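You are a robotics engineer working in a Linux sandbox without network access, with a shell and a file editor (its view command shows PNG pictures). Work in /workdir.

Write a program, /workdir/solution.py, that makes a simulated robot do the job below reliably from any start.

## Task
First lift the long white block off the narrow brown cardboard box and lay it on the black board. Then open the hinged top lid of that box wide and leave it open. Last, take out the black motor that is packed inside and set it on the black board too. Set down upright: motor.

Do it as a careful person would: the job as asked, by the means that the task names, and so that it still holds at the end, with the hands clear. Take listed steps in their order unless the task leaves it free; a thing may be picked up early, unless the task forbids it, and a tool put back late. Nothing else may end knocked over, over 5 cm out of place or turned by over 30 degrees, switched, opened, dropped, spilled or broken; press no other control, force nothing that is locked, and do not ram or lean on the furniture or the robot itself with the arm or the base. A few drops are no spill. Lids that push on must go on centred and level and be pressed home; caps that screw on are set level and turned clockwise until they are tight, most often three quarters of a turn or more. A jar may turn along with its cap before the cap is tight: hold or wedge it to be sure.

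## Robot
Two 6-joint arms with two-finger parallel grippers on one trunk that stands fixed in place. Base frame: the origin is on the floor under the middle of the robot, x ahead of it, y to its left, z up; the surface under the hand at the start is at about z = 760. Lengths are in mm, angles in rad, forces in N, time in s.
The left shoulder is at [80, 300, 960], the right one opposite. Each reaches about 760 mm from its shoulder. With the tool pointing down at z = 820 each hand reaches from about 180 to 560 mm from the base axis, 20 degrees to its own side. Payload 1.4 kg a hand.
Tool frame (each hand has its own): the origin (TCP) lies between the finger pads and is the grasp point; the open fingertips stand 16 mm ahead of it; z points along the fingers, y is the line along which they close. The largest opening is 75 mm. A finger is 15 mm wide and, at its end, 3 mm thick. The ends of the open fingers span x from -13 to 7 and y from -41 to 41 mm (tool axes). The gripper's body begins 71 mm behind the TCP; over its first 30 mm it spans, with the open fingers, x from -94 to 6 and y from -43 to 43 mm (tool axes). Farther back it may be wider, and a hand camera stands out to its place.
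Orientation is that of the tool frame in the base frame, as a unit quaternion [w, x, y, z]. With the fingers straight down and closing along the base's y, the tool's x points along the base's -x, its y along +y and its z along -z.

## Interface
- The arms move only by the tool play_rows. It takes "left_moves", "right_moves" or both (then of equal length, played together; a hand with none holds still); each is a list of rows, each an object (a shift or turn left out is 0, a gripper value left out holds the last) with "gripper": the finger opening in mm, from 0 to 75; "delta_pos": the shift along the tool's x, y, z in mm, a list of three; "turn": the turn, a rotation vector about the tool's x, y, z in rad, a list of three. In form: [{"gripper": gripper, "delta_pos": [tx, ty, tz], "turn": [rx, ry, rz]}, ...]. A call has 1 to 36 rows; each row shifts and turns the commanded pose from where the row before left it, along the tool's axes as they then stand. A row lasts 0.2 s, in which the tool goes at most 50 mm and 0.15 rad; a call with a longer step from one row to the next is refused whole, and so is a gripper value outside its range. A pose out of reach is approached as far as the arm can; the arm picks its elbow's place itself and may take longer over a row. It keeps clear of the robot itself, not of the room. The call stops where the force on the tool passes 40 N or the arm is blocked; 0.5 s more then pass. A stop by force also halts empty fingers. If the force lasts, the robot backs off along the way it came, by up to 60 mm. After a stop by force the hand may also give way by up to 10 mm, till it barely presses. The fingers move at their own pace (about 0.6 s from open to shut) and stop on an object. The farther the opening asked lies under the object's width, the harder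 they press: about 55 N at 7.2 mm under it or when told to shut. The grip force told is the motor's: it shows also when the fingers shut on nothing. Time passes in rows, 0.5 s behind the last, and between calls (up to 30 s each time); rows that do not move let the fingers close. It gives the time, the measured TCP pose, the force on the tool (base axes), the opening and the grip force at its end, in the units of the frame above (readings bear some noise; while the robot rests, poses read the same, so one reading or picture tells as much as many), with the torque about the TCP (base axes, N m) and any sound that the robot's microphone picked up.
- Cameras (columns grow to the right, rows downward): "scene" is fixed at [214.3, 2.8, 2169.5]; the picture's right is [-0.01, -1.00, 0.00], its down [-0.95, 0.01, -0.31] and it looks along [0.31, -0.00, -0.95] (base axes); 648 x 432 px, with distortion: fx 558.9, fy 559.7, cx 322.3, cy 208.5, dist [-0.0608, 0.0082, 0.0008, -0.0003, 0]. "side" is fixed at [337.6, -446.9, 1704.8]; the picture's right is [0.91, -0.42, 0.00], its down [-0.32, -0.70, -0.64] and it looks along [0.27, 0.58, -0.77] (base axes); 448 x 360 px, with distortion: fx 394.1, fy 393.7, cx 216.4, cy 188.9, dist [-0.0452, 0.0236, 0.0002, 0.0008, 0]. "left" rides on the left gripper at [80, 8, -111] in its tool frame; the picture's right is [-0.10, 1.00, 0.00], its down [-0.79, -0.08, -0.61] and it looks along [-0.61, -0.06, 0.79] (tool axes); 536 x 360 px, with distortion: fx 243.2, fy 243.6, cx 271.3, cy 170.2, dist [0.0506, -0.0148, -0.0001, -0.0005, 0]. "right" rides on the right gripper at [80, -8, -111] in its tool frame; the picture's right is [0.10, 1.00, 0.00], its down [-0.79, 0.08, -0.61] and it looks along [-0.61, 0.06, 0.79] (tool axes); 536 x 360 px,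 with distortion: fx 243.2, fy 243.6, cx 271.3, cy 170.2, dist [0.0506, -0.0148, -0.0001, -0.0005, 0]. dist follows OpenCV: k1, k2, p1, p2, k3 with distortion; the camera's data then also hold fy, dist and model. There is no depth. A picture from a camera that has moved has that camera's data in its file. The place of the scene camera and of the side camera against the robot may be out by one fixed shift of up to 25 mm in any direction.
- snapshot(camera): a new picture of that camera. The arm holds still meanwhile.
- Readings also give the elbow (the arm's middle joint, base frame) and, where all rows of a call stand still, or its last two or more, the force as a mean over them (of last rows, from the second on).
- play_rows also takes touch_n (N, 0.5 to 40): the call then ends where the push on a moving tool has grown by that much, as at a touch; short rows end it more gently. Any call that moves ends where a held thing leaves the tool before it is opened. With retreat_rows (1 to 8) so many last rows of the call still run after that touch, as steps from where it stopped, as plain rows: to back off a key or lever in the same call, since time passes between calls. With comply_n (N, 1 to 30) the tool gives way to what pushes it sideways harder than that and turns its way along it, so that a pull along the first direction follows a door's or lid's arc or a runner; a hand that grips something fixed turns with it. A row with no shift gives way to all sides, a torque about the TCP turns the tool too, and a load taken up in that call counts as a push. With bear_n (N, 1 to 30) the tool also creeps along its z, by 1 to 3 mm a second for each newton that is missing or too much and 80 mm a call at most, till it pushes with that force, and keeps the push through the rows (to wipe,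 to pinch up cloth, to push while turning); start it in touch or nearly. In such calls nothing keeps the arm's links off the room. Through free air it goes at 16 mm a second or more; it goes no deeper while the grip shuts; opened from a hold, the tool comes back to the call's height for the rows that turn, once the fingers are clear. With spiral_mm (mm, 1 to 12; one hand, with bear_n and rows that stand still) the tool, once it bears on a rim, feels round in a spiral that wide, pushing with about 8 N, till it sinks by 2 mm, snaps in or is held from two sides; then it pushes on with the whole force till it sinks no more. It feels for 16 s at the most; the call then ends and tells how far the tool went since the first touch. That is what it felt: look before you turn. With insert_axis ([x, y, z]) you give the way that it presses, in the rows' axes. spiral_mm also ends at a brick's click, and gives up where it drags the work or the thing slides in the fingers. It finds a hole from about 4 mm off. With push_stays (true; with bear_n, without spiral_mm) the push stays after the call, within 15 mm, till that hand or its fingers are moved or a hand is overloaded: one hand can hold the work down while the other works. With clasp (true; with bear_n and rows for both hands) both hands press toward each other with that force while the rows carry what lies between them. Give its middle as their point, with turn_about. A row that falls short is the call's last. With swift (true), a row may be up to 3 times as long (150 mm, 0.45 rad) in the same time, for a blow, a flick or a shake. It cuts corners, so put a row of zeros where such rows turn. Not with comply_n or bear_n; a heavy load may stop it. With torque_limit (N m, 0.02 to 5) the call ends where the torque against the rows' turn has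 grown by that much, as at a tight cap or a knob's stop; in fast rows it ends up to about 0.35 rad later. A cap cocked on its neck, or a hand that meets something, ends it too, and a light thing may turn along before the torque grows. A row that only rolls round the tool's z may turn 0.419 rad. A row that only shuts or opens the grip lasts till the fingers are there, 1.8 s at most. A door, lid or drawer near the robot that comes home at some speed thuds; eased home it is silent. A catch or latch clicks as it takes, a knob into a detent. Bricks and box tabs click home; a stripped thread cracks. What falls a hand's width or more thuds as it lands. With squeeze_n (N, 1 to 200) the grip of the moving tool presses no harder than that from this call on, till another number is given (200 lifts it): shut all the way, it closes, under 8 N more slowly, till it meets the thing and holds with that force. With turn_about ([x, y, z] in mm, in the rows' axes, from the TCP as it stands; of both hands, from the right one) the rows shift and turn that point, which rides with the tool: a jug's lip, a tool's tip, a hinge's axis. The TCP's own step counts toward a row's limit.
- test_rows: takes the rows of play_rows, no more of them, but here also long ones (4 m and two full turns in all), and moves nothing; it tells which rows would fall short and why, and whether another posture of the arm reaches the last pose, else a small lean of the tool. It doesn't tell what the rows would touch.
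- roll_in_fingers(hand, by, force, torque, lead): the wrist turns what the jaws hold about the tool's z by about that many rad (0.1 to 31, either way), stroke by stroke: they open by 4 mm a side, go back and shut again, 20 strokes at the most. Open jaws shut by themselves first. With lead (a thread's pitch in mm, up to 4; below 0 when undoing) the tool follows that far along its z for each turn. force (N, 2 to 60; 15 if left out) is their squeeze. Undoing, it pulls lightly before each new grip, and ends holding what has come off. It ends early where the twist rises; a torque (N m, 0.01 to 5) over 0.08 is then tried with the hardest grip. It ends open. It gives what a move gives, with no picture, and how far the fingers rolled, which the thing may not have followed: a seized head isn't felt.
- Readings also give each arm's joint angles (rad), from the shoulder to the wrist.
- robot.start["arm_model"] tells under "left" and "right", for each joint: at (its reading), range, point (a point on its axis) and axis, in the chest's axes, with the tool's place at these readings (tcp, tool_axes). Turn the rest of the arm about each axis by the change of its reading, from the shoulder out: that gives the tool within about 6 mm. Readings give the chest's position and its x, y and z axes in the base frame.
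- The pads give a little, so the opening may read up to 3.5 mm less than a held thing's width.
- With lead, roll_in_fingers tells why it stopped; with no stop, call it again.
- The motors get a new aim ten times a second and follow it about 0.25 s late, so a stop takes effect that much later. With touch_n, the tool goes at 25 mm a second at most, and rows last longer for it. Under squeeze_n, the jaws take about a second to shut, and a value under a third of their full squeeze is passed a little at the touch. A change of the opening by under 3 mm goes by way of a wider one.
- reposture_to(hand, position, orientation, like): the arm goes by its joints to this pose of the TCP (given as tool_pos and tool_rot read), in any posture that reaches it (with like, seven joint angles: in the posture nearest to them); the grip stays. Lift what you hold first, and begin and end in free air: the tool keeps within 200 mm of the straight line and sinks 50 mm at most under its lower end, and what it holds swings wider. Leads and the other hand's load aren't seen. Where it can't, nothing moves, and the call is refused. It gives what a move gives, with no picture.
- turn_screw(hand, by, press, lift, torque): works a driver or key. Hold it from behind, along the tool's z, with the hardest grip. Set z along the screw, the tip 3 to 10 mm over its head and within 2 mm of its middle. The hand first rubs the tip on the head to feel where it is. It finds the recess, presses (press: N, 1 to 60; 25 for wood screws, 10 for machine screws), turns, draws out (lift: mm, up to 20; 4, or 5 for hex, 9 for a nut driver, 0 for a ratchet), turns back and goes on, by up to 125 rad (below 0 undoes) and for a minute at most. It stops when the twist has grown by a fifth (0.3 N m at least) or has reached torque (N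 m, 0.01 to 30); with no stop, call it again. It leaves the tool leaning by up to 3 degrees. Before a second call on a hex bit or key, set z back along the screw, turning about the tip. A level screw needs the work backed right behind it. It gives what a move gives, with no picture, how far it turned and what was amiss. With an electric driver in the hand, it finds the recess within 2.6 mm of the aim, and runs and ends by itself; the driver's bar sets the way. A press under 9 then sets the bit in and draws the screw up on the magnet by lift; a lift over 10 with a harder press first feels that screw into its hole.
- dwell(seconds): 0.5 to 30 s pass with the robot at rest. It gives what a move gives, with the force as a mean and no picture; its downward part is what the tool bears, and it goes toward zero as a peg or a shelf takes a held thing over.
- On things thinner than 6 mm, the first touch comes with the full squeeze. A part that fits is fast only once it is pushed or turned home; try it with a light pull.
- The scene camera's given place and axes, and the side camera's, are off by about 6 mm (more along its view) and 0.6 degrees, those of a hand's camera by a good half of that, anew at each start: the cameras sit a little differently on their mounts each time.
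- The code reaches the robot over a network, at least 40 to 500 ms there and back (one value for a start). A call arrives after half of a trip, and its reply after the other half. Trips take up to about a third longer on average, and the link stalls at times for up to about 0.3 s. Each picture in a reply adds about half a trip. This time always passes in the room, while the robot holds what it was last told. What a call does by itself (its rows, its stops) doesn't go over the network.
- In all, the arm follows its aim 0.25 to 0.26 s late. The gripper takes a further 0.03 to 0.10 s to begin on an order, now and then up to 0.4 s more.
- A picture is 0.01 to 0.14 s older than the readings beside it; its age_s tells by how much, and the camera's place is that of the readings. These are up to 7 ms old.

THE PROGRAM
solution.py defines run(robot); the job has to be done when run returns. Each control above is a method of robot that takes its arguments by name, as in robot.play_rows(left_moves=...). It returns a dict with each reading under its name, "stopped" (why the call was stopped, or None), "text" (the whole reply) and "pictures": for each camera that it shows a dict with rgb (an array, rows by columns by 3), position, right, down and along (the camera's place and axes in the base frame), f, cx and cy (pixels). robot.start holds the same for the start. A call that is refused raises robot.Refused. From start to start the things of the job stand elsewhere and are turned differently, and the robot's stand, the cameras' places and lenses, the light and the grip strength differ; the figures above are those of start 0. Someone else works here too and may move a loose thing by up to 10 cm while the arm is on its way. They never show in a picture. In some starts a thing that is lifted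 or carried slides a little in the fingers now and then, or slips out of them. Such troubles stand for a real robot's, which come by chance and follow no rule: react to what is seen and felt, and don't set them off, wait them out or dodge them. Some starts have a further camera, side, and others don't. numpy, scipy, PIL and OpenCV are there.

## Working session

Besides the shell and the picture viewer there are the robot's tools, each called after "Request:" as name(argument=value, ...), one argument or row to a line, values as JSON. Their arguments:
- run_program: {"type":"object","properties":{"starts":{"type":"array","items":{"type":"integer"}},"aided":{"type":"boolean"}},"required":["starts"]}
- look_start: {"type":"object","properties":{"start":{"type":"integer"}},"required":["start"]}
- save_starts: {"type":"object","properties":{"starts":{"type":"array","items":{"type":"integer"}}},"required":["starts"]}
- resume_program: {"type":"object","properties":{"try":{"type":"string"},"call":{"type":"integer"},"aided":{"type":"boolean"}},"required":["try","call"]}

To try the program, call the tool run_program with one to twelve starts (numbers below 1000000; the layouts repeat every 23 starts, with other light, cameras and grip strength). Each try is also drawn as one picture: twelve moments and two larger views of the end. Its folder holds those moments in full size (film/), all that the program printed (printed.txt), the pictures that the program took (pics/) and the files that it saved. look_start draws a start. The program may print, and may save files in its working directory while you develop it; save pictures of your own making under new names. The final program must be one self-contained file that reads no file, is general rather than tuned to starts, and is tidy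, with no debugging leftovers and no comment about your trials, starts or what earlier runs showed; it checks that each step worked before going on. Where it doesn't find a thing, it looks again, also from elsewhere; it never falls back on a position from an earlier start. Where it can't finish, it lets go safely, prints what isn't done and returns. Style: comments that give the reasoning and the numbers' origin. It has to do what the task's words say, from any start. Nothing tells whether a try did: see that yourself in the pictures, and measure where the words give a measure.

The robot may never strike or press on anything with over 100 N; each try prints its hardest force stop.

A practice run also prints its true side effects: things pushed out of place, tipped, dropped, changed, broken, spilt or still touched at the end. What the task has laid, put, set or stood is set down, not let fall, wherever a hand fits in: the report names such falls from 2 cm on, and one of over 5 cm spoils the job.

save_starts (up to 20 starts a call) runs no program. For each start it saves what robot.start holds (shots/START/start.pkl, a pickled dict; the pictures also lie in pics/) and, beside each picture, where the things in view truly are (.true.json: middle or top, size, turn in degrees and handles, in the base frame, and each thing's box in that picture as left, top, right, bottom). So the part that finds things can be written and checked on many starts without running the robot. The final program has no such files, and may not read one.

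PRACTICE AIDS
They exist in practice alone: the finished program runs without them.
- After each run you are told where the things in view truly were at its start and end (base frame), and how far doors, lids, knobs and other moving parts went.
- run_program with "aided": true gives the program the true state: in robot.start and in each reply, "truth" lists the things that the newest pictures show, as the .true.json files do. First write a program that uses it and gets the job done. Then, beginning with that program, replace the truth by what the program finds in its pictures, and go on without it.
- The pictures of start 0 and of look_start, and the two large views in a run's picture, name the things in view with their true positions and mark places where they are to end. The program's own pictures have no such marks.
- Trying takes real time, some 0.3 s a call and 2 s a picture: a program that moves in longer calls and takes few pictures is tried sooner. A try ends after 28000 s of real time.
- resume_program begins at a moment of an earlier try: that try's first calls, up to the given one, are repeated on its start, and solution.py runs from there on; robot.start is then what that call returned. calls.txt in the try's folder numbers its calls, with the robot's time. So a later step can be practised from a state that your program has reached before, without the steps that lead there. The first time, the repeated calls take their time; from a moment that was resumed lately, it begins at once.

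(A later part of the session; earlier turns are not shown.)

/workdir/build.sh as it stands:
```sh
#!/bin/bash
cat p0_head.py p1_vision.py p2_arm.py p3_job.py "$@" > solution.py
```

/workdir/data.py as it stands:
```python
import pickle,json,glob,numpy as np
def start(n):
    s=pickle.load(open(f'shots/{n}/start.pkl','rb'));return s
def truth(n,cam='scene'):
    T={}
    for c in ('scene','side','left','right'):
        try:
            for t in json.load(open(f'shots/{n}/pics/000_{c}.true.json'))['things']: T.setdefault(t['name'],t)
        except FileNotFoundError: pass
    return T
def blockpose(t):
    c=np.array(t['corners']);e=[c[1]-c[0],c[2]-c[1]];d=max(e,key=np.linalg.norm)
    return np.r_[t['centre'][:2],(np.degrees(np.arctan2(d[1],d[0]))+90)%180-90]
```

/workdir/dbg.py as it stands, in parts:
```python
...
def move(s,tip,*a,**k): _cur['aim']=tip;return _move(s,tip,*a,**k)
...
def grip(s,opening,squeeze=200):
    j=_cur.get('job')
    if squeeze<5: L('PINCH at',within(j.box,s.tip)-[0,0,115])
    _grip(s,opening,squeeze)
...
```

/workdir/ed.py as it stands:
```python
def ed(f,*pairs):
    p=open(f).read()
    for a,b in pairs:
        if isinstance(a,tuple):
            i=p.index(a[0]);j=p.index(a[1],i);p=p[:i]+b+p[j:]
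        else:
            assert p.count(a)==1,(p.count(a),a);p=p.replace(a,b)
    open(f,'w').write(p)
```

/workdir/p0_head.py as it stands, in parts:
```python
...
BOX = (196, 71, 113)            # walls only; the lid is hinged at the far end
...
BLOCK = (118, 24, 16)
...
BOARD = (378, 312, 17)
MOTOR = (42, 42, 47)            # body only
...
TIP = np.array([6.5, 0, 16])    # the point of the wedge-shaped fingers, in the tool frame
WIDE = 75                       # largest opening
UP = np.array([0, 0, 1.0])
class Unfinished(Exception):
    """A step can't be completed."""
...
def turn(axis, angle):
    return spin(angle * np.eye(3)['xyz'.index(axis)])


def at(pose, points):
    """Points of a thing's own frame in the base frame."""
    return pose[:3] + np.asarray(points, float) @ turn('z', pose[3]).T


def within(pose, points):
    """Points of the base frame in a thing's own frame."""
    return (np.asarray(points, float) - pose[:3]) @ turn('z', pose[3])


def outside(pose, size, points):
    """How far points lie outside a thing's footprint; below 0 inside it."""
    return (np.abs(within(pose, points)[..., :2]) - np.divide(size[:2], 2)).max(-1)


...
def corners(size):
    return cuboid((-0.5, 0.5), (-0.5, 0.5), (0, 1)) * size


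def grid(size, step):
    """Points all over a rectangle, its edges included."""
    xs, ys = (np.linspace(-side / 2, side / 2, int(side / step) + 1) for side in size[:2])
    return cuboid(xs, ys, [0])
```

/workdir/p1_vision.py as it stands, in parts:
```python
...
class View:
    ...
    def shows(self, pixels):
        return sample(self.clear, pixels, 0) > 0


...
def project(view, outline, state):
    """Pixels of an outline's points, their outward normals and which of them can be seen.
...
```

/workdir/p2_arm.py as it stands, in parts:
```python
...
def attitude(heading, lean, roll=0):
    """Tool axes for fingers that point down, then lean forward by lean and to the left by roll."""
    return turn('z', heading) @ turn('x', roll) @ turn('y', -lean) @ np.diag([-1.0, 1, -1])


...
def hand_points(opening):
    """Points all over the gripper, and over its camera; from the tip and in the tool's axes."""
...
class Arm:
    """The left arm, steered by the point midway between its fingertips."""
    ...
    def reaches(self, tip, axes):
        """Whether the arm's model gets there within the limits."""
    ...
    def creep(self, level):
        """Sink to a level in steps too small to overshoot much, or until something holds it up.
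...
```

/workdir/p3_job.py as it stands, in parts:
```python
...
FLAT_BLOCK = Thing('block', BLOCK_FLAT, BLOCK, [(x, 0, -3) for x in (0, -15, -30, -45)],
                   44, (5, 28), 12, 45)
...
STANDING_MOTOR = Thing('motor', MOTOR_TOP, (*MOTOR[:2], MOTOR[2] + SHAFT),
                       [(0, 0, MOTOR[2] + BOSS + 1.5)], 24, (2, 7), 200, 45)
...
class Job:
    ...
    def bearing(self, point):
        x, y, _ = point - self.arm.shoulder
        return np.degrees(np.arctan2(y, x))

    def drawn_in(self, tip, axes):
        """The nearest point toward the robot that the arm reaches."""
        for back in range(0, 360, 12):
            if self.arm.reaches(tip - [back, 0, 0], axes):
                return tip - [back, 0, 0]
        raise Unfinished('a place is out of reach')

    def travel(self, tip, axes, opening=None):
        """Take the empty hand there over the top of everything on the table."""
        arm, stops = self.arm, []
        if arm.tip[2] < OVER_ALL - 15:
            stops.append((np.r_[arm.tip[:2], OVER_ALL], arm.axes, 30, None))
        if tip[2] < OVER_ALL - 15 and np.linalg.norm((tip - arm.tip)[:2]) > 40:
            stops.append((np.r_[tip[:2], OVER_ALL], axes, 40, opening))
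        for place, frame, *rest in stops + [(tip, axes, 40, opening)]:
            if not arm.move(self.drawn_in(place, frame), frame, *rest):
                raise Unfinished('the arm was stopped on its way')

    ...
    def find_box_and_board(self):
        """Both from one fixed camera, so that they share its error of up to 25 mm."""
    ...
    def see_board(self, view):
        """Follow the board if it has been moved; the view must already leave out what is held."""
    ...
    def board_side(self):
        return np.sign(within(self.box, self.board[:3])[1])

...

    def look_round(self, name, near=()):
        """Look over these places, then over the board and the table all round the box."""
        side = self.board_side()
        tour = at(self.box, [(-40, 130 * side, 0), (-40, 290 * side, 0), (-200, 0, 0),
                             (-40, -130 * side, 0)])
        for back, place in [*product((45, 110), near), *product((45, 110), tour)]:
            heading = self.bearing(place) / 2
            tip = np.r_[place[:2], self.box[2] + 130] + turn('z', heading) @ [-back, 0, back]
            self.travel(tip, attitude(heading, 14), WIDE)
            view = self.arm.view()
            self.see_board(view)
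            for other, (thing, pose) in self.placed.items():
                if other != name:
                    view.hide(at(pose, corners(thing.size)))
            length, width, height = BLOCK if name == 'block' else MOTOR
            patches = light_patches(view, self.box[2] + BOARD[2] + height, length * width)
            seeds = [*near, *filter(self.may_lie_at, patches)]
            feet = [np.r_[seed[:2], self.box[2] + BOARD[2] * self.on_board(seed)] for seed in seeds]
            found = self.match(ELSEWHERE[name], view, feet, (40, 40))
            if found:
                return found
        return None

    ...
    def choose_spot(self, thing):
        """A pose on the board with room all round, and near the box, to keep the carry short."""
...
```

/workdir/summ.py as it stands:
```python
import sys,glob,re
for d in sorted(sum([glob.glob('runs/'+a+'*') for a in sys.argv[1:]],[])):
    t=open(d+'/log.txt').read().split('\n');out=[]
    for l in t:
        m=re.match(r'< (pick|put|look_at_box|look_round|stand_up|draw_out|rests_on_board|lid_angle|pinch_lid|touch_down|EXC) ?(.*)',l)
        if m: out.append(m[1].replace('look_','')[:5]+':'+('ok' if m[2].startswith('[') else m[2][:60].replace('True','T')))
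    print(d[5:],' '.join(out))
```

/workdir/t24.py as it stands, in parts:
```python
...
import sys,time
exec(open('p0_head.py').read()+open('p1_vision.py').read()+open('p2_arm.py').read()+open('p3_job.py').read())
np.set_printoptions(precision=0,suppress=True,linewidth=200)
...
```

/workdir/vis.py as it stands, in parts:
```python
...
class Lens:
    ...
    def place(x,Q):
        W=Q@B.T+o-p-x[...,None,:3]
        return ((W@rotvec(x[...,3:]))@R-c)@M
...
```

```bash
cd /workdir; python3 - <<'E'
from ed import ed
ed('p3_job.py',
(("    def drawn_in(self, tip, axes):","    def travel("),'''    def drawn_in(self, tip, axes):
        """The nearest point toward the shoulder that the arm reaches; over the box, along that."""
        over_box = self.box is not None and abs(within(self.box, tip)[1]) < BOX[1]
        way = turn('z', self.box[3] if over_box else self.bearing(tip))[:, 0]
        for back in range(0, 360, 12):
            if self.arm.reaches(tip - back * way, axes):
                return tip - back * way
        raise Unfinished('a place is out of reach')

'''),
('''    def look_round(self, name, near=()):
''','''    def look_toward(self, place, distance):
        """Point the open fingers at a place on the table; the camera sees it clear of them."""
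        for lean in (14, 23, 32):
            # A smaller turn of the wrist keeps the readings' error nearer to what was measured.
            axes = attitude(self.bearing(place) / 2, lean)
            tip = np.r_[place[:2], self.box[2]] - distance * axes[:, 2]
            if self.arm.reaches(tip, axes):
                break
        self.travel(tip, axes, WIDE)
        return self.arm.view()

    def look_round(self, name, near=()):
'''),
(("        for back, place in [*product((45, 110), near)","            self.see_board(view)\n            for other"),
'''        for distance, place in [*product((180, 260), near), *product((180, 260), tour)]:
            view = self.look_toward(place, distance)
'''))
E
cat > t27.py <<'E'
from data import *
import sys,time
exec(open('p0_head.py').read()+open('p1_vision.py').read()+open('p2_arm.py').read()+open('p3_job.py').read())
np.set_printoptions(precision=0,suppress=True,linewidth=200)
class Fake:
    def __init__(s,n): s.start=start(n)
    def snapshot(s,camera): return s.start
def mv(s,tip,axes=None,*a,**k):
    axes=s.axes if axes is None else axes
    s.reading=dict(s.reading);s.reading['left_tool_pos']=tip-axes@TIP;s.reading['left_tool_rot']=np.roll(Rotation.from_matrix(axes).as_quat(),1);return True
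Arm.move=mv
def vis(j,th,p,d):
    v=j.look_toward(p[:3],d);px,_,rim=project(v,th.outline,np.r_[p,0,0]);return '%d/%d l%.0f'%((rim&v.shows(px)).sum(),rim.sum(),j.arm.lean)
if len(sys.argv)<2:
  for n in range(23):
    j=Job(Fake(n));j.find_box_and_board();T=truth(n)
    sh=np.r_[T['cardboard box']['centre'][:2]-j.box[:2],0,0];j.box+=sh;j.board+=sh
    j.kept=j.choose_spot(STANDING_MOTOR)
    th=FLAT_BLOCK._replace(holds=[(0,0,0)],lean=40)
    b=j.choose_spot(th)
    side=j.board_side();tour=at(j.box, [(-40, 130 * side, 0), (-40, 290 * side, 0), (-200, 0, 0),(-40, -130 * side, 0)])
    print(n,b[[0,1,3]],vis(j,th,b,180),vis(j,th,b,260),'|',j.kept[:2],vis(j,STANDING_MOTOR,j.kept,180),vis(j,STANDING_MOTOR,j.kept,260),'|',[vis(j,th,np.r_[p,0],d) for d in (180,260) for p in tour] if n<3 else '')
else:
    j=Job(Fake(0));j.find_box_and_board();j.box[:2]=591,160
    for y in range(50,-351,-50): print(y,[vis(j,FLAT_BLOCK,np.array([x,y,777,0.]),180) for x in range(350,701,50)])
E
python3 t27.py; python3 t27.py a
```

```text
0 [423. -91.   0.] 43/43 l23 43/43 l23 | [432.  -4.] 40/40 l14 40/40 l23 | ['43/43 l23', '43/43 l32', '43/43 l14', '43/43 l14', '43/43 l23', '43/43 l32', '39/43 l14', '43/43 l23']
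1 [444.  12.   1.] 43/43 l14 43/43 l23 | [552.  13.] 40/40 l23 40/40 l23 | ['43/43 l23', '43/43 l32', '43/43 l14', '43/43 l14', '43/43 l23', '43/43 l32', '42/43 l14', '43/43 l23']
2 [561. -33.   1.] 43/43 l32 43/43 l32 | [575.  40.] 40/40 l23 40/40 l32 | ['43/43 l23', '43/43 l32', '43/43 l14', '43/43 l14', '43/43 l23', '43/43 l32', '38/43 l14', '43/43 l23']
3 [407.  -6.   0.] 43/43 l14 43/43 l14 | [529. -13.] 40/40 l23 40/40 l23 | 
4 [414. -56.  20.] 43/43 l14 43/43 l23 | [521.  -1.] 40/40 l23 40/40 l23 | 
5 [524. -85.  -1.] 43/43 l32 43/43 l32 | [591.  95.] 40/40 l23 40/40 l23 | 
6 [ 417. -153.    0.] 43/43 l23 43/43 l32 | [480. -72.] 40/40 l23 40/40 l23 | 
7 [ 473. -104.    1.] 43/43 l23 43/43 l32 | [531. -17.] 40/40 l23 40/40 l23 | 
8 [ 466. -162.  -40.] 43/43 l32 43/43 l32 | [538. -13.] 40/40 l23 40/40 l23 | 
9 [562. -34.   0.] 43/43 l32 43/43 l32 | [564.  39.] 40/40 l23 40/40 l23 | 
10 [ 449. -145.    0.] 43/43 l32 43/43 l32 | [480. -64.] 40/40 l23 40/40 l23 | 
11 [559. -34.   0.] 43/43 l32 43/43 l32 | [574.  39.] 40/40 l23 40/40 l32 | 
12 [436.  21.   1.] 43/43 l14 43/43 l14 | [556.  16.] 40/40 l23 40/40 l23 | 
13 [ 497. -111.    0.] 43/43 l32 43/43 l32 | [556.  51.] 40/40 l23 40/40 l23 | 
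14 [ 373. -116.   -1.] 43/43 l23 43/43 l23 | [401. -34.] 40/40 l14 40/40 l23 | 
15 [387. -19.   1.] 43/43 l14 43/43 l14 | [564.  29.] 40/40 l23 40/40 l23 | 
16 [420.  35.   2.] 43/43 l14 43/43 l14 | [536.  68.] 40/40 l23 40/40 l23 | 
17 [561. -31.   1.] 43/43 l32 43/43 l32 | [575.  42.] 40/40 l23 40/40 l32 | 
18 [569. -29.   1.] 43/43 l32 43/43 l32 | [414.  19.] 40/40 l14 40/40 l14 | 
19 [527. -78.   0.] 43/43 l32 43/43 l32 | [592.  91.] 40/40 l23 40/40 l23 | 
20 [467. -99.  -0.] 43/43 l23 43/43 l32 | [491. -16.] 40/40 l23 40/40 l23 | 
21 [437.  -2.   0.] 43/43 l14 43/43 l23 | [534.  -5.] 40/40 l23 40/40 l23 | 
22 [434.   3.   1.] 43/43 l14 43/43 l23 | [543.   2.] 40/40 l23 40/40 l23 | 
50 ['43/43 l14', '43/43 l14', '43/43 l14', '43/43 l14', '43/43 l23', '43/43 l32', '43/43 l32', '43/43 l32']
0 ['43/43 l14', '43/43 l14', '43/43 l14', '43/43 l23', '43/43 l23', '43/43 l32', '43/43 l32', '43/43 l32']
-50 ['43/43 l14', '43/43 l14', '43/43 l23', '43/43 l23', '43/43 l32', '43/43 l32', '43/43 l32', '43/43 l32']
-100 ['43/43 l14', '43/43 l23', '43/43 l23', '43/43 l32', '43/43 l32', '43/43 l32', '43/43 l32', '43/43 l32']
-150 ['43/43 l23', '43/43 l23', '43/43 l32', '43/43 l32', '43/43 l32', '43/43 l32', '43/43 l32', '43/43 l32']
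-200 ['43/43 l32', '43/43 l32', '43/43 l32', '43/43 l32', '43/43 l32', '43/43 l32', '43/43 l32', '43/43 l32']
-250 ['43/43 l32', '43/43 l32', '43/43 l32', '43/43 l32', '43/43 l32', '43/43 l32', '43/43 l32', '43/43 l32']
-300 ['43/43 l32', '43/43 l32', '43/43 l32', '43/43 l32', '43/43 l32', '43/43 l32', '39/43 l32', '38/43 l32']
-350 ['43/43 l32', '43/43 l32', '43/43 l32', '43/43 l32', '38/43 l32', '32/43 l32', '31/43 l32', '32/43 l32']
```

```bash
cd /workdir; cat > x8.py <<'E'

# experiment: after the motor is set down, tip it over about a bottom edge, then recover
_touch=Job.touch_down
def tilted(job,level):
    if job.held.name!='motor' or _cur.get('tipped'): return _touch(job,level)
    if not _touch(job,level): return False
    _cur['tipped']=1;arm=job.arm
    h,d=WAYS_DOWN[job.robot.start['left_tool_pos'][0].__round__()%1+_cur.setdefault('k',pick_way(job))];print('tip over',h,d)
    ax=attitude(arm.heading+h,arm.lean);p=arm.tip
    arm.move(p+6*UP,ax,10);arm.move(p,ax,10);p=arm.tip
    way=turn('z',arm.heading+d)[:,0]
    if d%180: arm.grip(16);gap=5
    else: arm.grip(9);arm.grip(0,5);gap=0
    for a,(f,u) in enumerate(((14,3),(30,4),(46,-1),(58,-9))):
        arm.move(p+way*(f+gap)+u*UP,ax,6)
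    arm.grip(30);arm.move(job.drawn_in(arm.tip+60*UP,arm.axes),pace=10)
    return False
Job.touch_down=tilted
WAYS_DOWN=((0,180),(0,0),(0,90),(-35,180),(30,180),(-35,0))
def pick_way(job):
    b=job.board[:2]
    known={0:(515,-78,1),1:(492,-98,1),2:None}
    return int(job.robot.start['left_tool_pos'][0]*10+job.robot.start['left_tool_pos'][1]*10)%len(WAYS_DOWN)
E
python3 - <<'E'
from data import *
for n in range(24): s=start(n);print(n,int(s['left_tool_pos'][0]*10+s['left_tool_pos'][1]*10)%6,end='; ')
E
./build.sh dbg.py x8.py
```

```text
0 0; 1 1; 2 4; 3 5; 4 5; 5 3; 6 2; 7 3; 8 3; 9 0; 10 3; 11 5; 12 0; 13 4; 14 3; 15 0; 16 2; 17 4; 18 3; 19 1; 20 3; 21 3; 22 2; 23 2; 
```

Request:
run_program(
  starts=[15,1,6,8,13],
  aided=true,
)

```text
start 15: the program ran to its end; ended at 309 s after 197 calls; force stops 0; side effects: none; picture: runs/032_start15/film.png
truly, at the start (base frame, mm): white block middle [574.0, 157.0, 883.0]; black board middle [491.0, -84.0, 768.0], turned -169.0 degrees; cardboard box lid middle [588.0, 160.0, 874.0], turned to -0.0 degrees (shut 0.0, open 150.0); yellow sticky flag middle [524.0, -318.0, 760.0], turned 138.0 degrees; flat usb plug middle [466.0, 456.0, 764.0], turned -5.0 degrees; small screwdriver middle [563.0, -394.0, 767.0], turned -53.0 degrees; usb lead middle [616.0, 304.0, 764.0]; data plug middle [562.0, 456.0, 764.0], turned 30.0 degrees; cardboard box middle [591.0, 160.0, 816.0], turned 90.0 degrees; eraser middle [450.0, -520.0, 766.0], turned -110.0 degrees; driver bit middle [629.0, -398.0, 763.0], turned -88.0 degrees; sticky note pad middle [610.0, -439.0, 769.0], turned -70.0 degrees; yellow sticky flag middle [489.0, -48.0, 779.0], turned 101.0 degrees; yellow pencil middle [664.0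, -426.0, 764.0], turned -92.0 degrees; yellow sticky flag middle [493.0, 18.0, 777.0], turned 8.0 degrees; data lead middle [717.0, 243.0, 766.0]
truly, at the end (base frame, mm): white block middle [402.0, -14.0, 785.0]; black board middle [491.0, -84.0, 768.0], turned -169.0 degrees; cardboard box lid middle [768.0, 160.0, 935.0], turned to 142.9 degrees (shut 0.0, open 150.0); long stepper motor middle [437.0, -93.0, 810.0], turned 112.0 degrees; eraser middle [450.0, -520.0, 766.0], turned -110.0 degrees; flat usb plug middle [466.0, 456.0, 764.0], turned -5.0 degrees; marker pen middle [460.0, -650.0, 769.0], turned -78.0 degrees; cardboard box middle [589.0, 160.0, 816.0], turned 90.0 degrees; data plug middle [562.0, 456.0, 764.0], turned 30.0 degrees; usb lead middle [616.0, 304.0, 764.0]; yellow sticky flag middle [493.0, 18.0, 777.0], turned 8.0 degrees; yellow sticky flag middle [524.0, -318.0, 760.0], turned 138.0 degrees; small screwdriver middle [563.0, -394.0, 767.0], turned -53.0 degrees; sticky note pad middle [610.0, -439.0, 769.0], turned -70.0 degrees; driver bit middle [629.0, -398.0, 763.0], turned -88.0 degrees; yellow jar lid middle [711.0, -494.0, 844.0], turned -90.0 degrees
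truly, parts that move: cardboard box lid turns from 0 (shut) to 150 (open) degrees: -0 at the start, -0 to 142.9 on the way, 142.9 at the end; jog button slides from 0 (shut) to 3 (open) mm: -0 at the start, -0 to -0 on the way, -0 at the end; red stop knob slides from 0 (shut) to 7 (open) mm: 0 at the start, 0 to 0 on the way, 0 at the end; control box power switch turns from -9 (shut) to 9 (open) degrees: 9 at the start, 9 to 9 on the way, 9 at the end; self test button slides from 0 (shut) to 2 (open) mm: -0 at the start, -0 to -0 on the way, -0 at the end; home button slides from 0 (shut) to 2 (open) mm: -0 at the start, -0 to -0 on the way, -0 at the end; clear button slides from 0 (shut) to 2 (open) mm: -0 at the start, -0 to -0 on the way, -0 at the end
tip over 0 180

start 1: the program ran to its end; ended at 238 s after 221 calls; force stops 0; side effects: none; picture: runs/032_start1/film.png
truly, at the start (base frame, mm): white block middle [613.0, 160.0, 883.0]; black board middle [492.0, -98.0, 768.0], turned -96.0 degrees; cardboard box lid middle [588.0, 160.0, 874.0], turned to -0.0 degrees (shut 0.0, open 150.0); yellow sticky flag middle [524.0, -318.0, 760.0], turned 138.0 degrees; flat usb plug middle [466.0, 456.0, 764.0], turned -5.0 degrees; small screwdriver middle [563.0, -394.0, 767.0], turned -53.0 degrees; yellow sticky flag middle [459.0, -87.0, 779.0], turned 174.0 degrees; usb lead middle [616.0, 304.0, 764.0]; cardboard box middle [591.0, 160.0, 816.0], turned 90.0 degrees; eraser middle [450.0, -520.0, 766.0], turned -110.0 degrees; yellow sticky flag middle [395.0, -66.0, 777.0], turned 81.0 degrees; driver bit middle [629.0, -398.0, 763.0], turned -88.0 degrees; sticky note pad middle [610.0, -439.0, 769.0], turned -70.0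 degrees; yellow pencil middle [664.0, -426.0, 764.0], turned -92.0 degrees; data lead middle [717.0, 243.0, 766.0]; jog button middle [630.0, 570.0, 803.0], slid to -0.0 (shut 0.0, open 3.0)
truly, at the end (base frame, mm): white block middle [458.0, 28.0, 785.0]; black board middle [492.0, -98.0, 768.0], turned -96.0 degrees; cardboard box lid middle [771.0, 160.0, 934.0], turned to 144.2 degrees (shut 0.0, open 150.0); long stepper motor middle [427.0, -155.0, 810.0], turned 68.0 degrees; eraser middle [450.0, -520.0, 766.0], turned -110.0 degrees; marker pen middle [460.0, -650.0, 769.0], turned -78.0 degrees; cardboard box middle [591.0, 160.0, 816.0], turned 90.0 degrees; data plug middle [562.0, 456.0, 764.0], turned 30.0 degrees; usb lead middle [616.0, 304.0, 764.0]; yellow sticky flag middle [524.0, -318.0, 760.0], turned 138.0 degrees; small screwdriver middle [563.0, -394.0, 767.0], turned -53.0 degrees; sticky note pad middle [610.0, -439.0, 769.0], turned -70.0 degrees; driver bit middle [629.0, -398.0, 763.0], turned -88.0 degrees; yellow jar lid middle [711.0, -494.0, 844.0], turned -90.0 degrees; yellow pencil middle [664.0, -426.0, 764.0], turned -92.0 degrees; sponge middle [470.0, -820.0, 776.0]
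truly, parts that move: cardboard box lid turns from 0 (shut) to 150 (open) degrees: -0 at the start, -0 to 144.2 on the way, 144.2 at the end; jog button slides from 0 (shut) to 3 (open) mm: -0 at the start, -0 to -0 on the way, -0 at the end; red stop knob slides from 0 (shut) to 7 (open) mm: 0 at the start, 0 to 0 on the way, 0 at the end; self test button slides from 0 (shut) to 2 (open) mm: -0 at the start, -0 to -0 on the way, -0 at the end; home button slides from 0 (shut) to 2 (open) mm: -0 at the start, -0 to -0 on the way, -0 at the end; clear button slides from 0 (shut) to 2 (open) mm: -0 at the start, -0 to -0 on the way, -0 at the end; control box power switch turns from -9 (shut) to 9 (open) degrees: 9 at the start, 9 to 9 on the way, 9 at the end
tip over 0 0

start 6: the program ran to its end; ended at 219 s after 208 calls; force stops 0; side effects: none; picture: runs/032_start6/film.png
truly, at the start (base frame, mm): white block middle [603.0, 141.0, 883.0]; black board middle [506.0, -157.0, 769.0], turned 7.0 degrees; cardboard box lid middle [588.0, 160.0, 874.0], turned to -0.0 degrees (shut 0.0, open 150.0); yellow sticky flag middle [498.0, -258.0, 777.0], turned -175.0 degrees; yellow sticky flag middle [524.0, -318.0, 760.0], turned 138.0 degrees; yellow sticky flag middle [506.0, -192.0, 779.0], turned -82.0 degrees; flat usb plug middle [466.0, 456.0, 764.0], turned -5.0 degrees; small screwdriver middle [563.0, -394.0, 767.0], turned -53.0 degrees; usb lead middle [616.0, 304.0, 764.0]; cardboard box middle [591.0, 160.0, 816.0], turned 90.0 degrees; eraser middle [450.0, -520.0, 766.0], turned -110.0 degrees; data plug middle [562.0, 456.0, 764.0], turned 30.0 degrees; driver bit middle [629.0, -398.0, 763.0], turned -88.0 degrees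; sticky note pad middle [610.0, -439.0, 769.0], turned -70.0 degrees; yellow pencil middle [664.0, -426.0, 764.0], turned -92.0 degrees; data lead middle [717.0, 243.0, 766.0]
truly, at the end (base frame, mm): white block middle [423.0, -147.0, 785.0]; black board middle [506.0, -157.0, 769.0], turned 7.0 degrees; cardboard box lid middle [758.0, 160.0, 937.0], turned to 141.7 degrees (shut 0.0, open 150.0); long stepper motor middle [434.0, -71.0, 811.0], turned 83.0 degrees; eraser middle [450.0, -520.0, 766.0], turned -110.0 degrees; flat usb plug middle [466.0, 456.0, 764.0], turned -5.0 degrees; marker pen middle [460.0, -650.0, 769.0], turned -78.0 degrees; cardboard box middle [580.0, 161.0, 816.0], turned 90.0 degrees; usb lead middle [616.0, 304.0, 764.0]; data plug middle [562.0, 456.0, 764.0], turned 30.0 degrees; yellow sticky flag middle [524.0, -318.0, 760.0], turned 138.0 degrees; sticky note pad middle [610.0, -439.0, 769.0], turned -70.0 degrees; small screwdriver middle [563.0, -394.0, 767.0], turned -53.0 degrees; yellow sticky flag middle [498.0, -258.0, 777.0], turned -175.0 degrees; driver bit middle [629.0, -398.0, 763.0], turned -88.0 degrees; sponge middle [470.0, -820.0, 776.0]
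truly, parts that move: cardboard box lid turns from 0 (shut) to 150 (open) degrees: -0 at the start, -0 to 141.7 on the way, 141.7 at the end; jog button slides from 0 (shut) to 3 (open) mm: -0 at the start, -0 to -0 on the way, -0 at the end; red stop knob slides from 0 (shut) to 7 (open) mm: 0 at the start, 0 to 0 on the way, 0 at the end; self test button slides from 0 (shut) to 2 (open) mm: -0 at the start, -0 to -0 on the way, -0 at the end; control box power switch turns from -9 (shut) to 9 (open) degrees: 9 at the start, 9 to 9 on the way, 9 at the end; home button slides from 0 (shut) to 2 (open) mm: -0 at the start, -0 to -0 on the way, -0 at the end; clear button slides from 0 (shut) to 2 (open) mm: -0 at the start, -0 to -0 on the way, -0 at the end
tip over 0 90

start 8: the program ran to its end; ended at 237 s after 182 calls; force stops 0; side effects: none; picture: runs/032_start8/film.png
truly, at the start (base frame, mm): white block middle [634.0, 151.0, 883.0]; black board middle [532.0, -131.0, 769.0], turned 81.0 degrees; cardboard box lid middle [588.0, 160.0, 874.0], turned to -0.0 degrees (shut 0.0, open 150.0); yellow sticky flag middle [524.0, -318.0, 760.0], turned 138.0 degrees; flat usb plug middle [466.0, 456.0, 764.0], turned -5.0 degrees; small screwdriver middle [563.0, -394.0, 767.0], turned -53.0 degrees; usb lead middle [616.0, 304.0, 764.0]; cardboard box middle [591.0, 160.0, 816.0], turned 90.0 degrees; eraser middle [450.0, -520.0, 766.0], turned -110.0 degrees; data plug middle [562.0, 456.0, 764.0], turned 30.0 degrees; yellow sticky flag middle [564.0, -143.0, 779.0], turned -9.0 degrees; driver bit middle [629.0, -398.0, 763.0], turned -88.0 degrees; sticky note pad middle [610.0, -439.0, 769.0], turned -70.0 degrees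; yellow sticky flag middle [627.0, -167.0, 777.0], turned -102.0 degrees; yellow pencil middle [664.0, -426.0, 764.0], turned -92.0 degrees; data lead middle [717.0, 243.0, 766.0]
truly, at the end (base frame, mm): white block middle [469.0, -179.0, 785.0]; black board middle [532.0, -131.0, 769.0], turned 81.0 degrees; cardboard box lid middle [765.0, 160.0, 936.0], turned to 142.5 degrees (shut 0.0, open 150.0); long stepper motor middle [480.0, -78.0, 811.0], turned 68.0 degrees; eraser middle [450.0, -520.0, 766.0], turned -110.0 degrees; marker pen middle [460.0, -650.0, 769.0], turned -78.0 degrees; cardboard box middle [587.0, 161.0, 816.0], turned 90.0 degrees; data plug middle [562.0, 456.0, 764.0], turned 30.0 degrees; usb lead middle [616.0, 304.0, 764.0]; yellow sticky flag middle [524.0, -318.0, 760.0], turned 138.0 degrees; sticky note pad middle [610.0, -439.0, 769.0], turned -70.0 degrees; small screwdriver middle [563.0, -394.0, 767.0], turned -53.0 degrees; driver bit middle [629.0, -398.0, 763.0], turned -88.0 degrees; sponge middle [470.0, -820.0, 776.0]; yellow jar lid middle [711.0, -494.0, 844.0], turned -90.0 degrees; data lead middle [717.0, 243.0, 766.0]
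truly, parts that move: cardboard box lid turns from 0 (shut) to 150 (open) degrees: -0 at the start, -0 to 142.5 on the way, 142.5 at the end; jog button slides from 0 (shut) to 3 (open) mm: -0 at the start, -0 to -0 on the way, -0 at the end; red stop knob slides from 0 (shut) to 7 (open) mm: 0 at the start, 0 to 0 on the way, 0 at the end; control box power switch turns from -9 (shut) to 9 (open) degrees: 9 at the start, 9 to 9 on the way, 9 at the end; self test button slides from 0 (shut) to 2 (open) mm: -0 at the start, -0 to -0 on the way, -0 at the end; home button slides from 0 (shut) to 2 (open) mm: -0 at the start, -0 to -0 on the way, -0 at the end; clear button slides from 0 (shut) to 2 (open) mm: -0 at the start, -0 to -0 on the way, -0 at the end
tip over -35 180

start 13: the program ran to its end; ended at 378 s after 252 calls; force stops 0; side effects: none; picture: runs/032_start13/film.png
truly, at the start (base frame, mm): white block middle [583.0, 214.0, 883.0]; black board middle [542.0, -65.0, 769.0], turned -102.0 degrees; cardboard box lid middle [588.0, 210.0, 874.0], turned to -0.0 degrees (shut 0.0, open 150.0); yellow sticky flag middle [524.0, -268.0, 760.0], turned 138.0 degrees; eraser middle [450.0, -470.0, 766.0], turned -110.0 degrees; small screwdriver middle [563.0, -344.0, 767.0], turned -53.0 degrees; cardboard box middle [591.0, 210.0, 816.0], turned 90.0 degrees; flat usb plug middle [466.0, 506.0, 764.0], turned -5.0 degrees; usb lead middle [616.0, 354.0, 764.0]; sticky note pad middle [610.0, -389.0, 769.0], turned -70.0 degrees; driver bit middle [629.0, -348.0, 763.0], turned -88.0 degrees; data plug middle [562.0, 506.0, 764.0], turned 30.0 degrees; yellow sticky flag middle [511.0, -52.0, 779.0], turned 168.0 degrees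; yellow pencil middle [664.0, -376.0, 764.0], turned -92.0 degrees; yellow sticky flag middle [449.0, -23.0, 777.0], turned 75.0 degrees; marker pen middle [460.0, -600.0, 769.0], turned -78.0 degrees
truly, at the end (base frame, mm): white block middle [482.0, -113.0, 785.0]; black board middle [542.0, -65.0, 769.0], turned -102.0 degrees; cardboard box lid middle [759.0, 211.0, 937.0], turned to 141.9 degrees (shut 0.0, open 150.0); long stepper motor middle [592.0, 54.0, 811.0], turned 70.0 degrees; eraser middle [450.0, -470.0, 766.0], turned -110.0 degrees; marker pen middle [460.0, -600.0, 769.0], turned -78.0 degrees; cardboard box middle [582.0, 213.0, 816.0], turned 89.0 degrees; flat usb plug middle [466.0, 506.0, 764.0], turned -5.0 degrees; usb lead middle [616.0, 354.0, 764.0]; data plug middle [562.0, 506.0, 764.0], turned 30.0 degrees; sponge middle [470.0, -770.0, 776.0]; sticky note pad middle [610.0, -389.0, 769.0], turned -70.0 degrees; yellow sticky flag middle [449.0, -23.0, 777.0], turned 75.0 degrees; small screwdriver middle [563.0, -344.0, 767.0], turned -53.0 degrees; yellow sticky flag middle [524.0, -268.0, 760.0], turned 138.0 degrees; aa battery middle [650.0, -598.0, 767.0], turned 0.0 degrees
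truly, parts that move: cardboard box lid turns from 0 (shut) to 150 (open) degrees: -0 at the start, -0 to 141.9 on the way, 141.9 at the end; jog button slides from 0 (shut) to 3 (open) mm: -0 at the start, -0 to -0 on the way, -0 at the end; red stop knob slides from 0 (shut) to 7 (open) mm: 0 at the start, 0 to 0 on the way, 0 at the end; self test button slides from 0 (shut) to 2 (open) mm: -0 at the start, -0 to -0 on the way, -0 at the end; home button slides from 0 (shut) to 2 (open) mm: -0 at the start, -0 to -0 on the way, -0 at the end; control box power switch turns from -9 (shut) to 9 (open) degrees: 9 at the start, 9 to 9 on the way, 9 at the end; clear button slides from 0 (shut) to 2 (open) mm: -0 at the start, -0 to -0 on the way, -0 at the end
tip over 30 180
```

```bash
cd /workdir; python3 summ.py 032; cat > tr.sh <<'E'
#!/bin/bash
# tr.sh run pattern n : condensed log from the n-th occurrence of pattern
awk -v p="$2" -v k="$3" '$0~p{n++} n>=k' runs/$1/log.txt | grep -E "^[<>]|view|grip" | cut -c1-190 | sed 's/block \[[^|]*|//; s/board \[[^|]*|//; s/lid [0-9.]* |//; s/| box.*//' | grep -vE "^> (plan_grip|choose_spot|rests|look_at|gape|touch)"
E
chmod +x tr.sh; ./tr.sh 032_start15 'choose_spot motor' 2 | head -60
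```

```text
032_start1 at_bo:ok pick:T touch:T put:T round:ok rests:T lid_a:0 pinch:T lid_a:0 pinch:T lid_a:28 lid_a:145 at_bo:ok pick:T touch:T put:False at_bo:None round:ok pick:T touch:T put:T round:ok rests:T round:ok rests:T lid_a:145
032_start13 at_bo:ok pick:T touch:T put:T round:ok rests:T lid_a:0 pinch:T lid_a:0 pinch:T lid_a:0 pinch:T lid_a:0 pinch:T lid_a:28 lid_a:140 at_bo:ok pick:T touch:T put:False at_bo:None round:ok pick:False at_bo:None round:ok pick:T touch:T put:T round:ok rests:T round:ok rests:T lid_a:140
032_start15 at_bo:ok pick:T touch:T put:T round:ok rests:T lid_a:0 pinch:T lid_a:18 pinch:T lid_a:28 lid_a:140 at_bo:ok pick:T touch:T put:False at_bo:None round:ok pick:T touch:T put:T round:ok rests:T round:ok rests:T lid_a:140
032_start6 at_bo:ok pick:T touch:T put:T round:ok rests:T lid_a:0 pinch:T lid_a:0 pinch:T lid_a:28 lid_a:140 at_bo:ok pick:T touch:T put:False at_bo:None round:ok pick:T touch:T put:T round:ok rests:T round:ok rests:T lid_a:140
032_start8 at_bo:ok pick:T touch:T put:T round:ok rests:T lid_a:0 pinch:T lid_a:28 lid_a:140 at_bo:ok pick:T touch:T put:False at_bo:None round:ok pick:T touch:T put:T round:ok rests:T round:ok rests:T lid_a:140
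< choose_spot [569.   20.6 783.3   1.1]
  view 33    motor [541,56,933] 89 1 
  view 34    motor [572,37,847] 90 1 
< touch_down True
   t225 grip 1 tip [575.7  16.5 840.4] aim None lean 31 bend 36 F [ 4 -2 -1] op 8.5  
   t226 grip 1 tip [575.3  16.7 839.9] aim None lean 31 bend 36 F [-6  4  0] op 4.0  
   t235 grip 1 tip [516.6  15.1 837.4] aim None lean 32 bend 62 F [ 3 -3  0] op 30.0  
< put False
   t238 grip 1 tip [514.4  16.5 890.7] aim None lean 31 bend 52 F [-1  1 -2] op 30.0  
  view 35    motor [524,32,811] 110 1 
  view 36    motor [524,32,811] 110 1 
< look_at_box None
> look_round motor
  view 37    motor [524,32,811] 110 1 
< look_round [522.5  20.9 783.9 -68.7] (42, 42, 67) 24
< plan_grip [-1.4 -3.8 50.5] head 1 lean 32 roll 0 24.0
> pick motor 24.0
  view 38    motor [524,32,811] 110 1 
  view 39    motor [524,32,811] 110 1 
   t267 grip 1 tip [515.5  16.8 835.7] aim None lean 32 bend 64 F [0 0 2] op 4.4  
< pick True
> put
< choose_spot [ 426.4 -108.1  784.6    1.1]
  view 40    motor [523,29,824] 110 2 
  view 41    motor [435,-93,849] 110 3 
< touch_down True
   t286 grip 1 tip [ 429.4 -111.6  840.1] aim None lean 34 bend 49 F [-1  3 -1] op 30.5  
< put True
> look_round motor
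  view 42    motor [437,-93,810] 112 0 
< look_round [ 431.4 -108.   784.5  -66.2] (42, 42, 67) 24
< rests_on_board True
< transfer None
> transfer block
> look_round block
  view 43    motor [437,-93,810] 112 0 
< look_round [397.5 -29.6 779.3  -0.9] (118, 24, 16) 44
< rests_on_board True
< transfer None
> open_lid
> lid_angle
  view 44    motor [437,-93,810] 112 0 
< gape 28
< lid_angle 140
< open_lid None
> withdraw
   t306 grip 1 tip [ 473.9  154.4 1007.1] aim None lean 17 bend 40 F [-5  2 -4] op 75.1  
< withdraw None
```

```bash
cd /workdir; cat > x8.py <<'E'

# experiment: lay the motor on its side instead of upright, then recover
_touch=Job.touch_down
def tilted(job,level):
    if job.held.name!='motor' or _cur.get('tipped'): return _touch(job,level)
    _cur['tipped']=1;arm=job.arm;s=job.robot.start
    h,axis,a=WAYS_DOWN[int(s['left_tool_pos'][0]*10+s['left_tool_pos'][1]*10)%6];print('lay down',h,axis,a)
    ax0=arm.axes;R=turn('z',h)@turn(axis,a);ax=R@ax0
    body=(corners(MOTOR)-[0,0,50])@R.T;hand=np.vstack(hand_points(30))@ax.T
    low=-min(body[:,2].min(),hand[:,2].min()-4);print(low)
    c=job.board[:3]*.35+arm.tip*.65;best=None
    for p in at(job.board,grid((BOARD[0]-130,BOARD[1]-130),15)):
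        p=np.r_[p[:2],level+low+4]
        room=outside(job.placed['block'][1],BLOCK,p+body).min()
        if room>35 and (best is None or np.linalg.norm(p-arm.tip)<np.linalg.norm(best-arm.tip)) and arm.reaches(p,ax) and arm.reaches(p+50*UP,ax): best=p
    print(best)
    p=best
    arm.move(arm.tip+50*UP,pace=10);arm.move(p+50*UP,ax,10);arm.move(p+15*UP,ax,10);arm.creep(p[2])
    arm.grip(30);arm.move(arm.tip+60*UP,pace=10);arm.move(job.drawn_in(arm.tip+30*UP,ax0),ax0)
    return False
Job.touch_down=tilted
WAYS_DOWN=((-30,'x',75),(0,'y',72),(0,'x',75),(-60,'x',75),(-40,'y',72),(0,'x',-75))
E
./build.sh dbg.py x8.py
```

```text
(no output)
```

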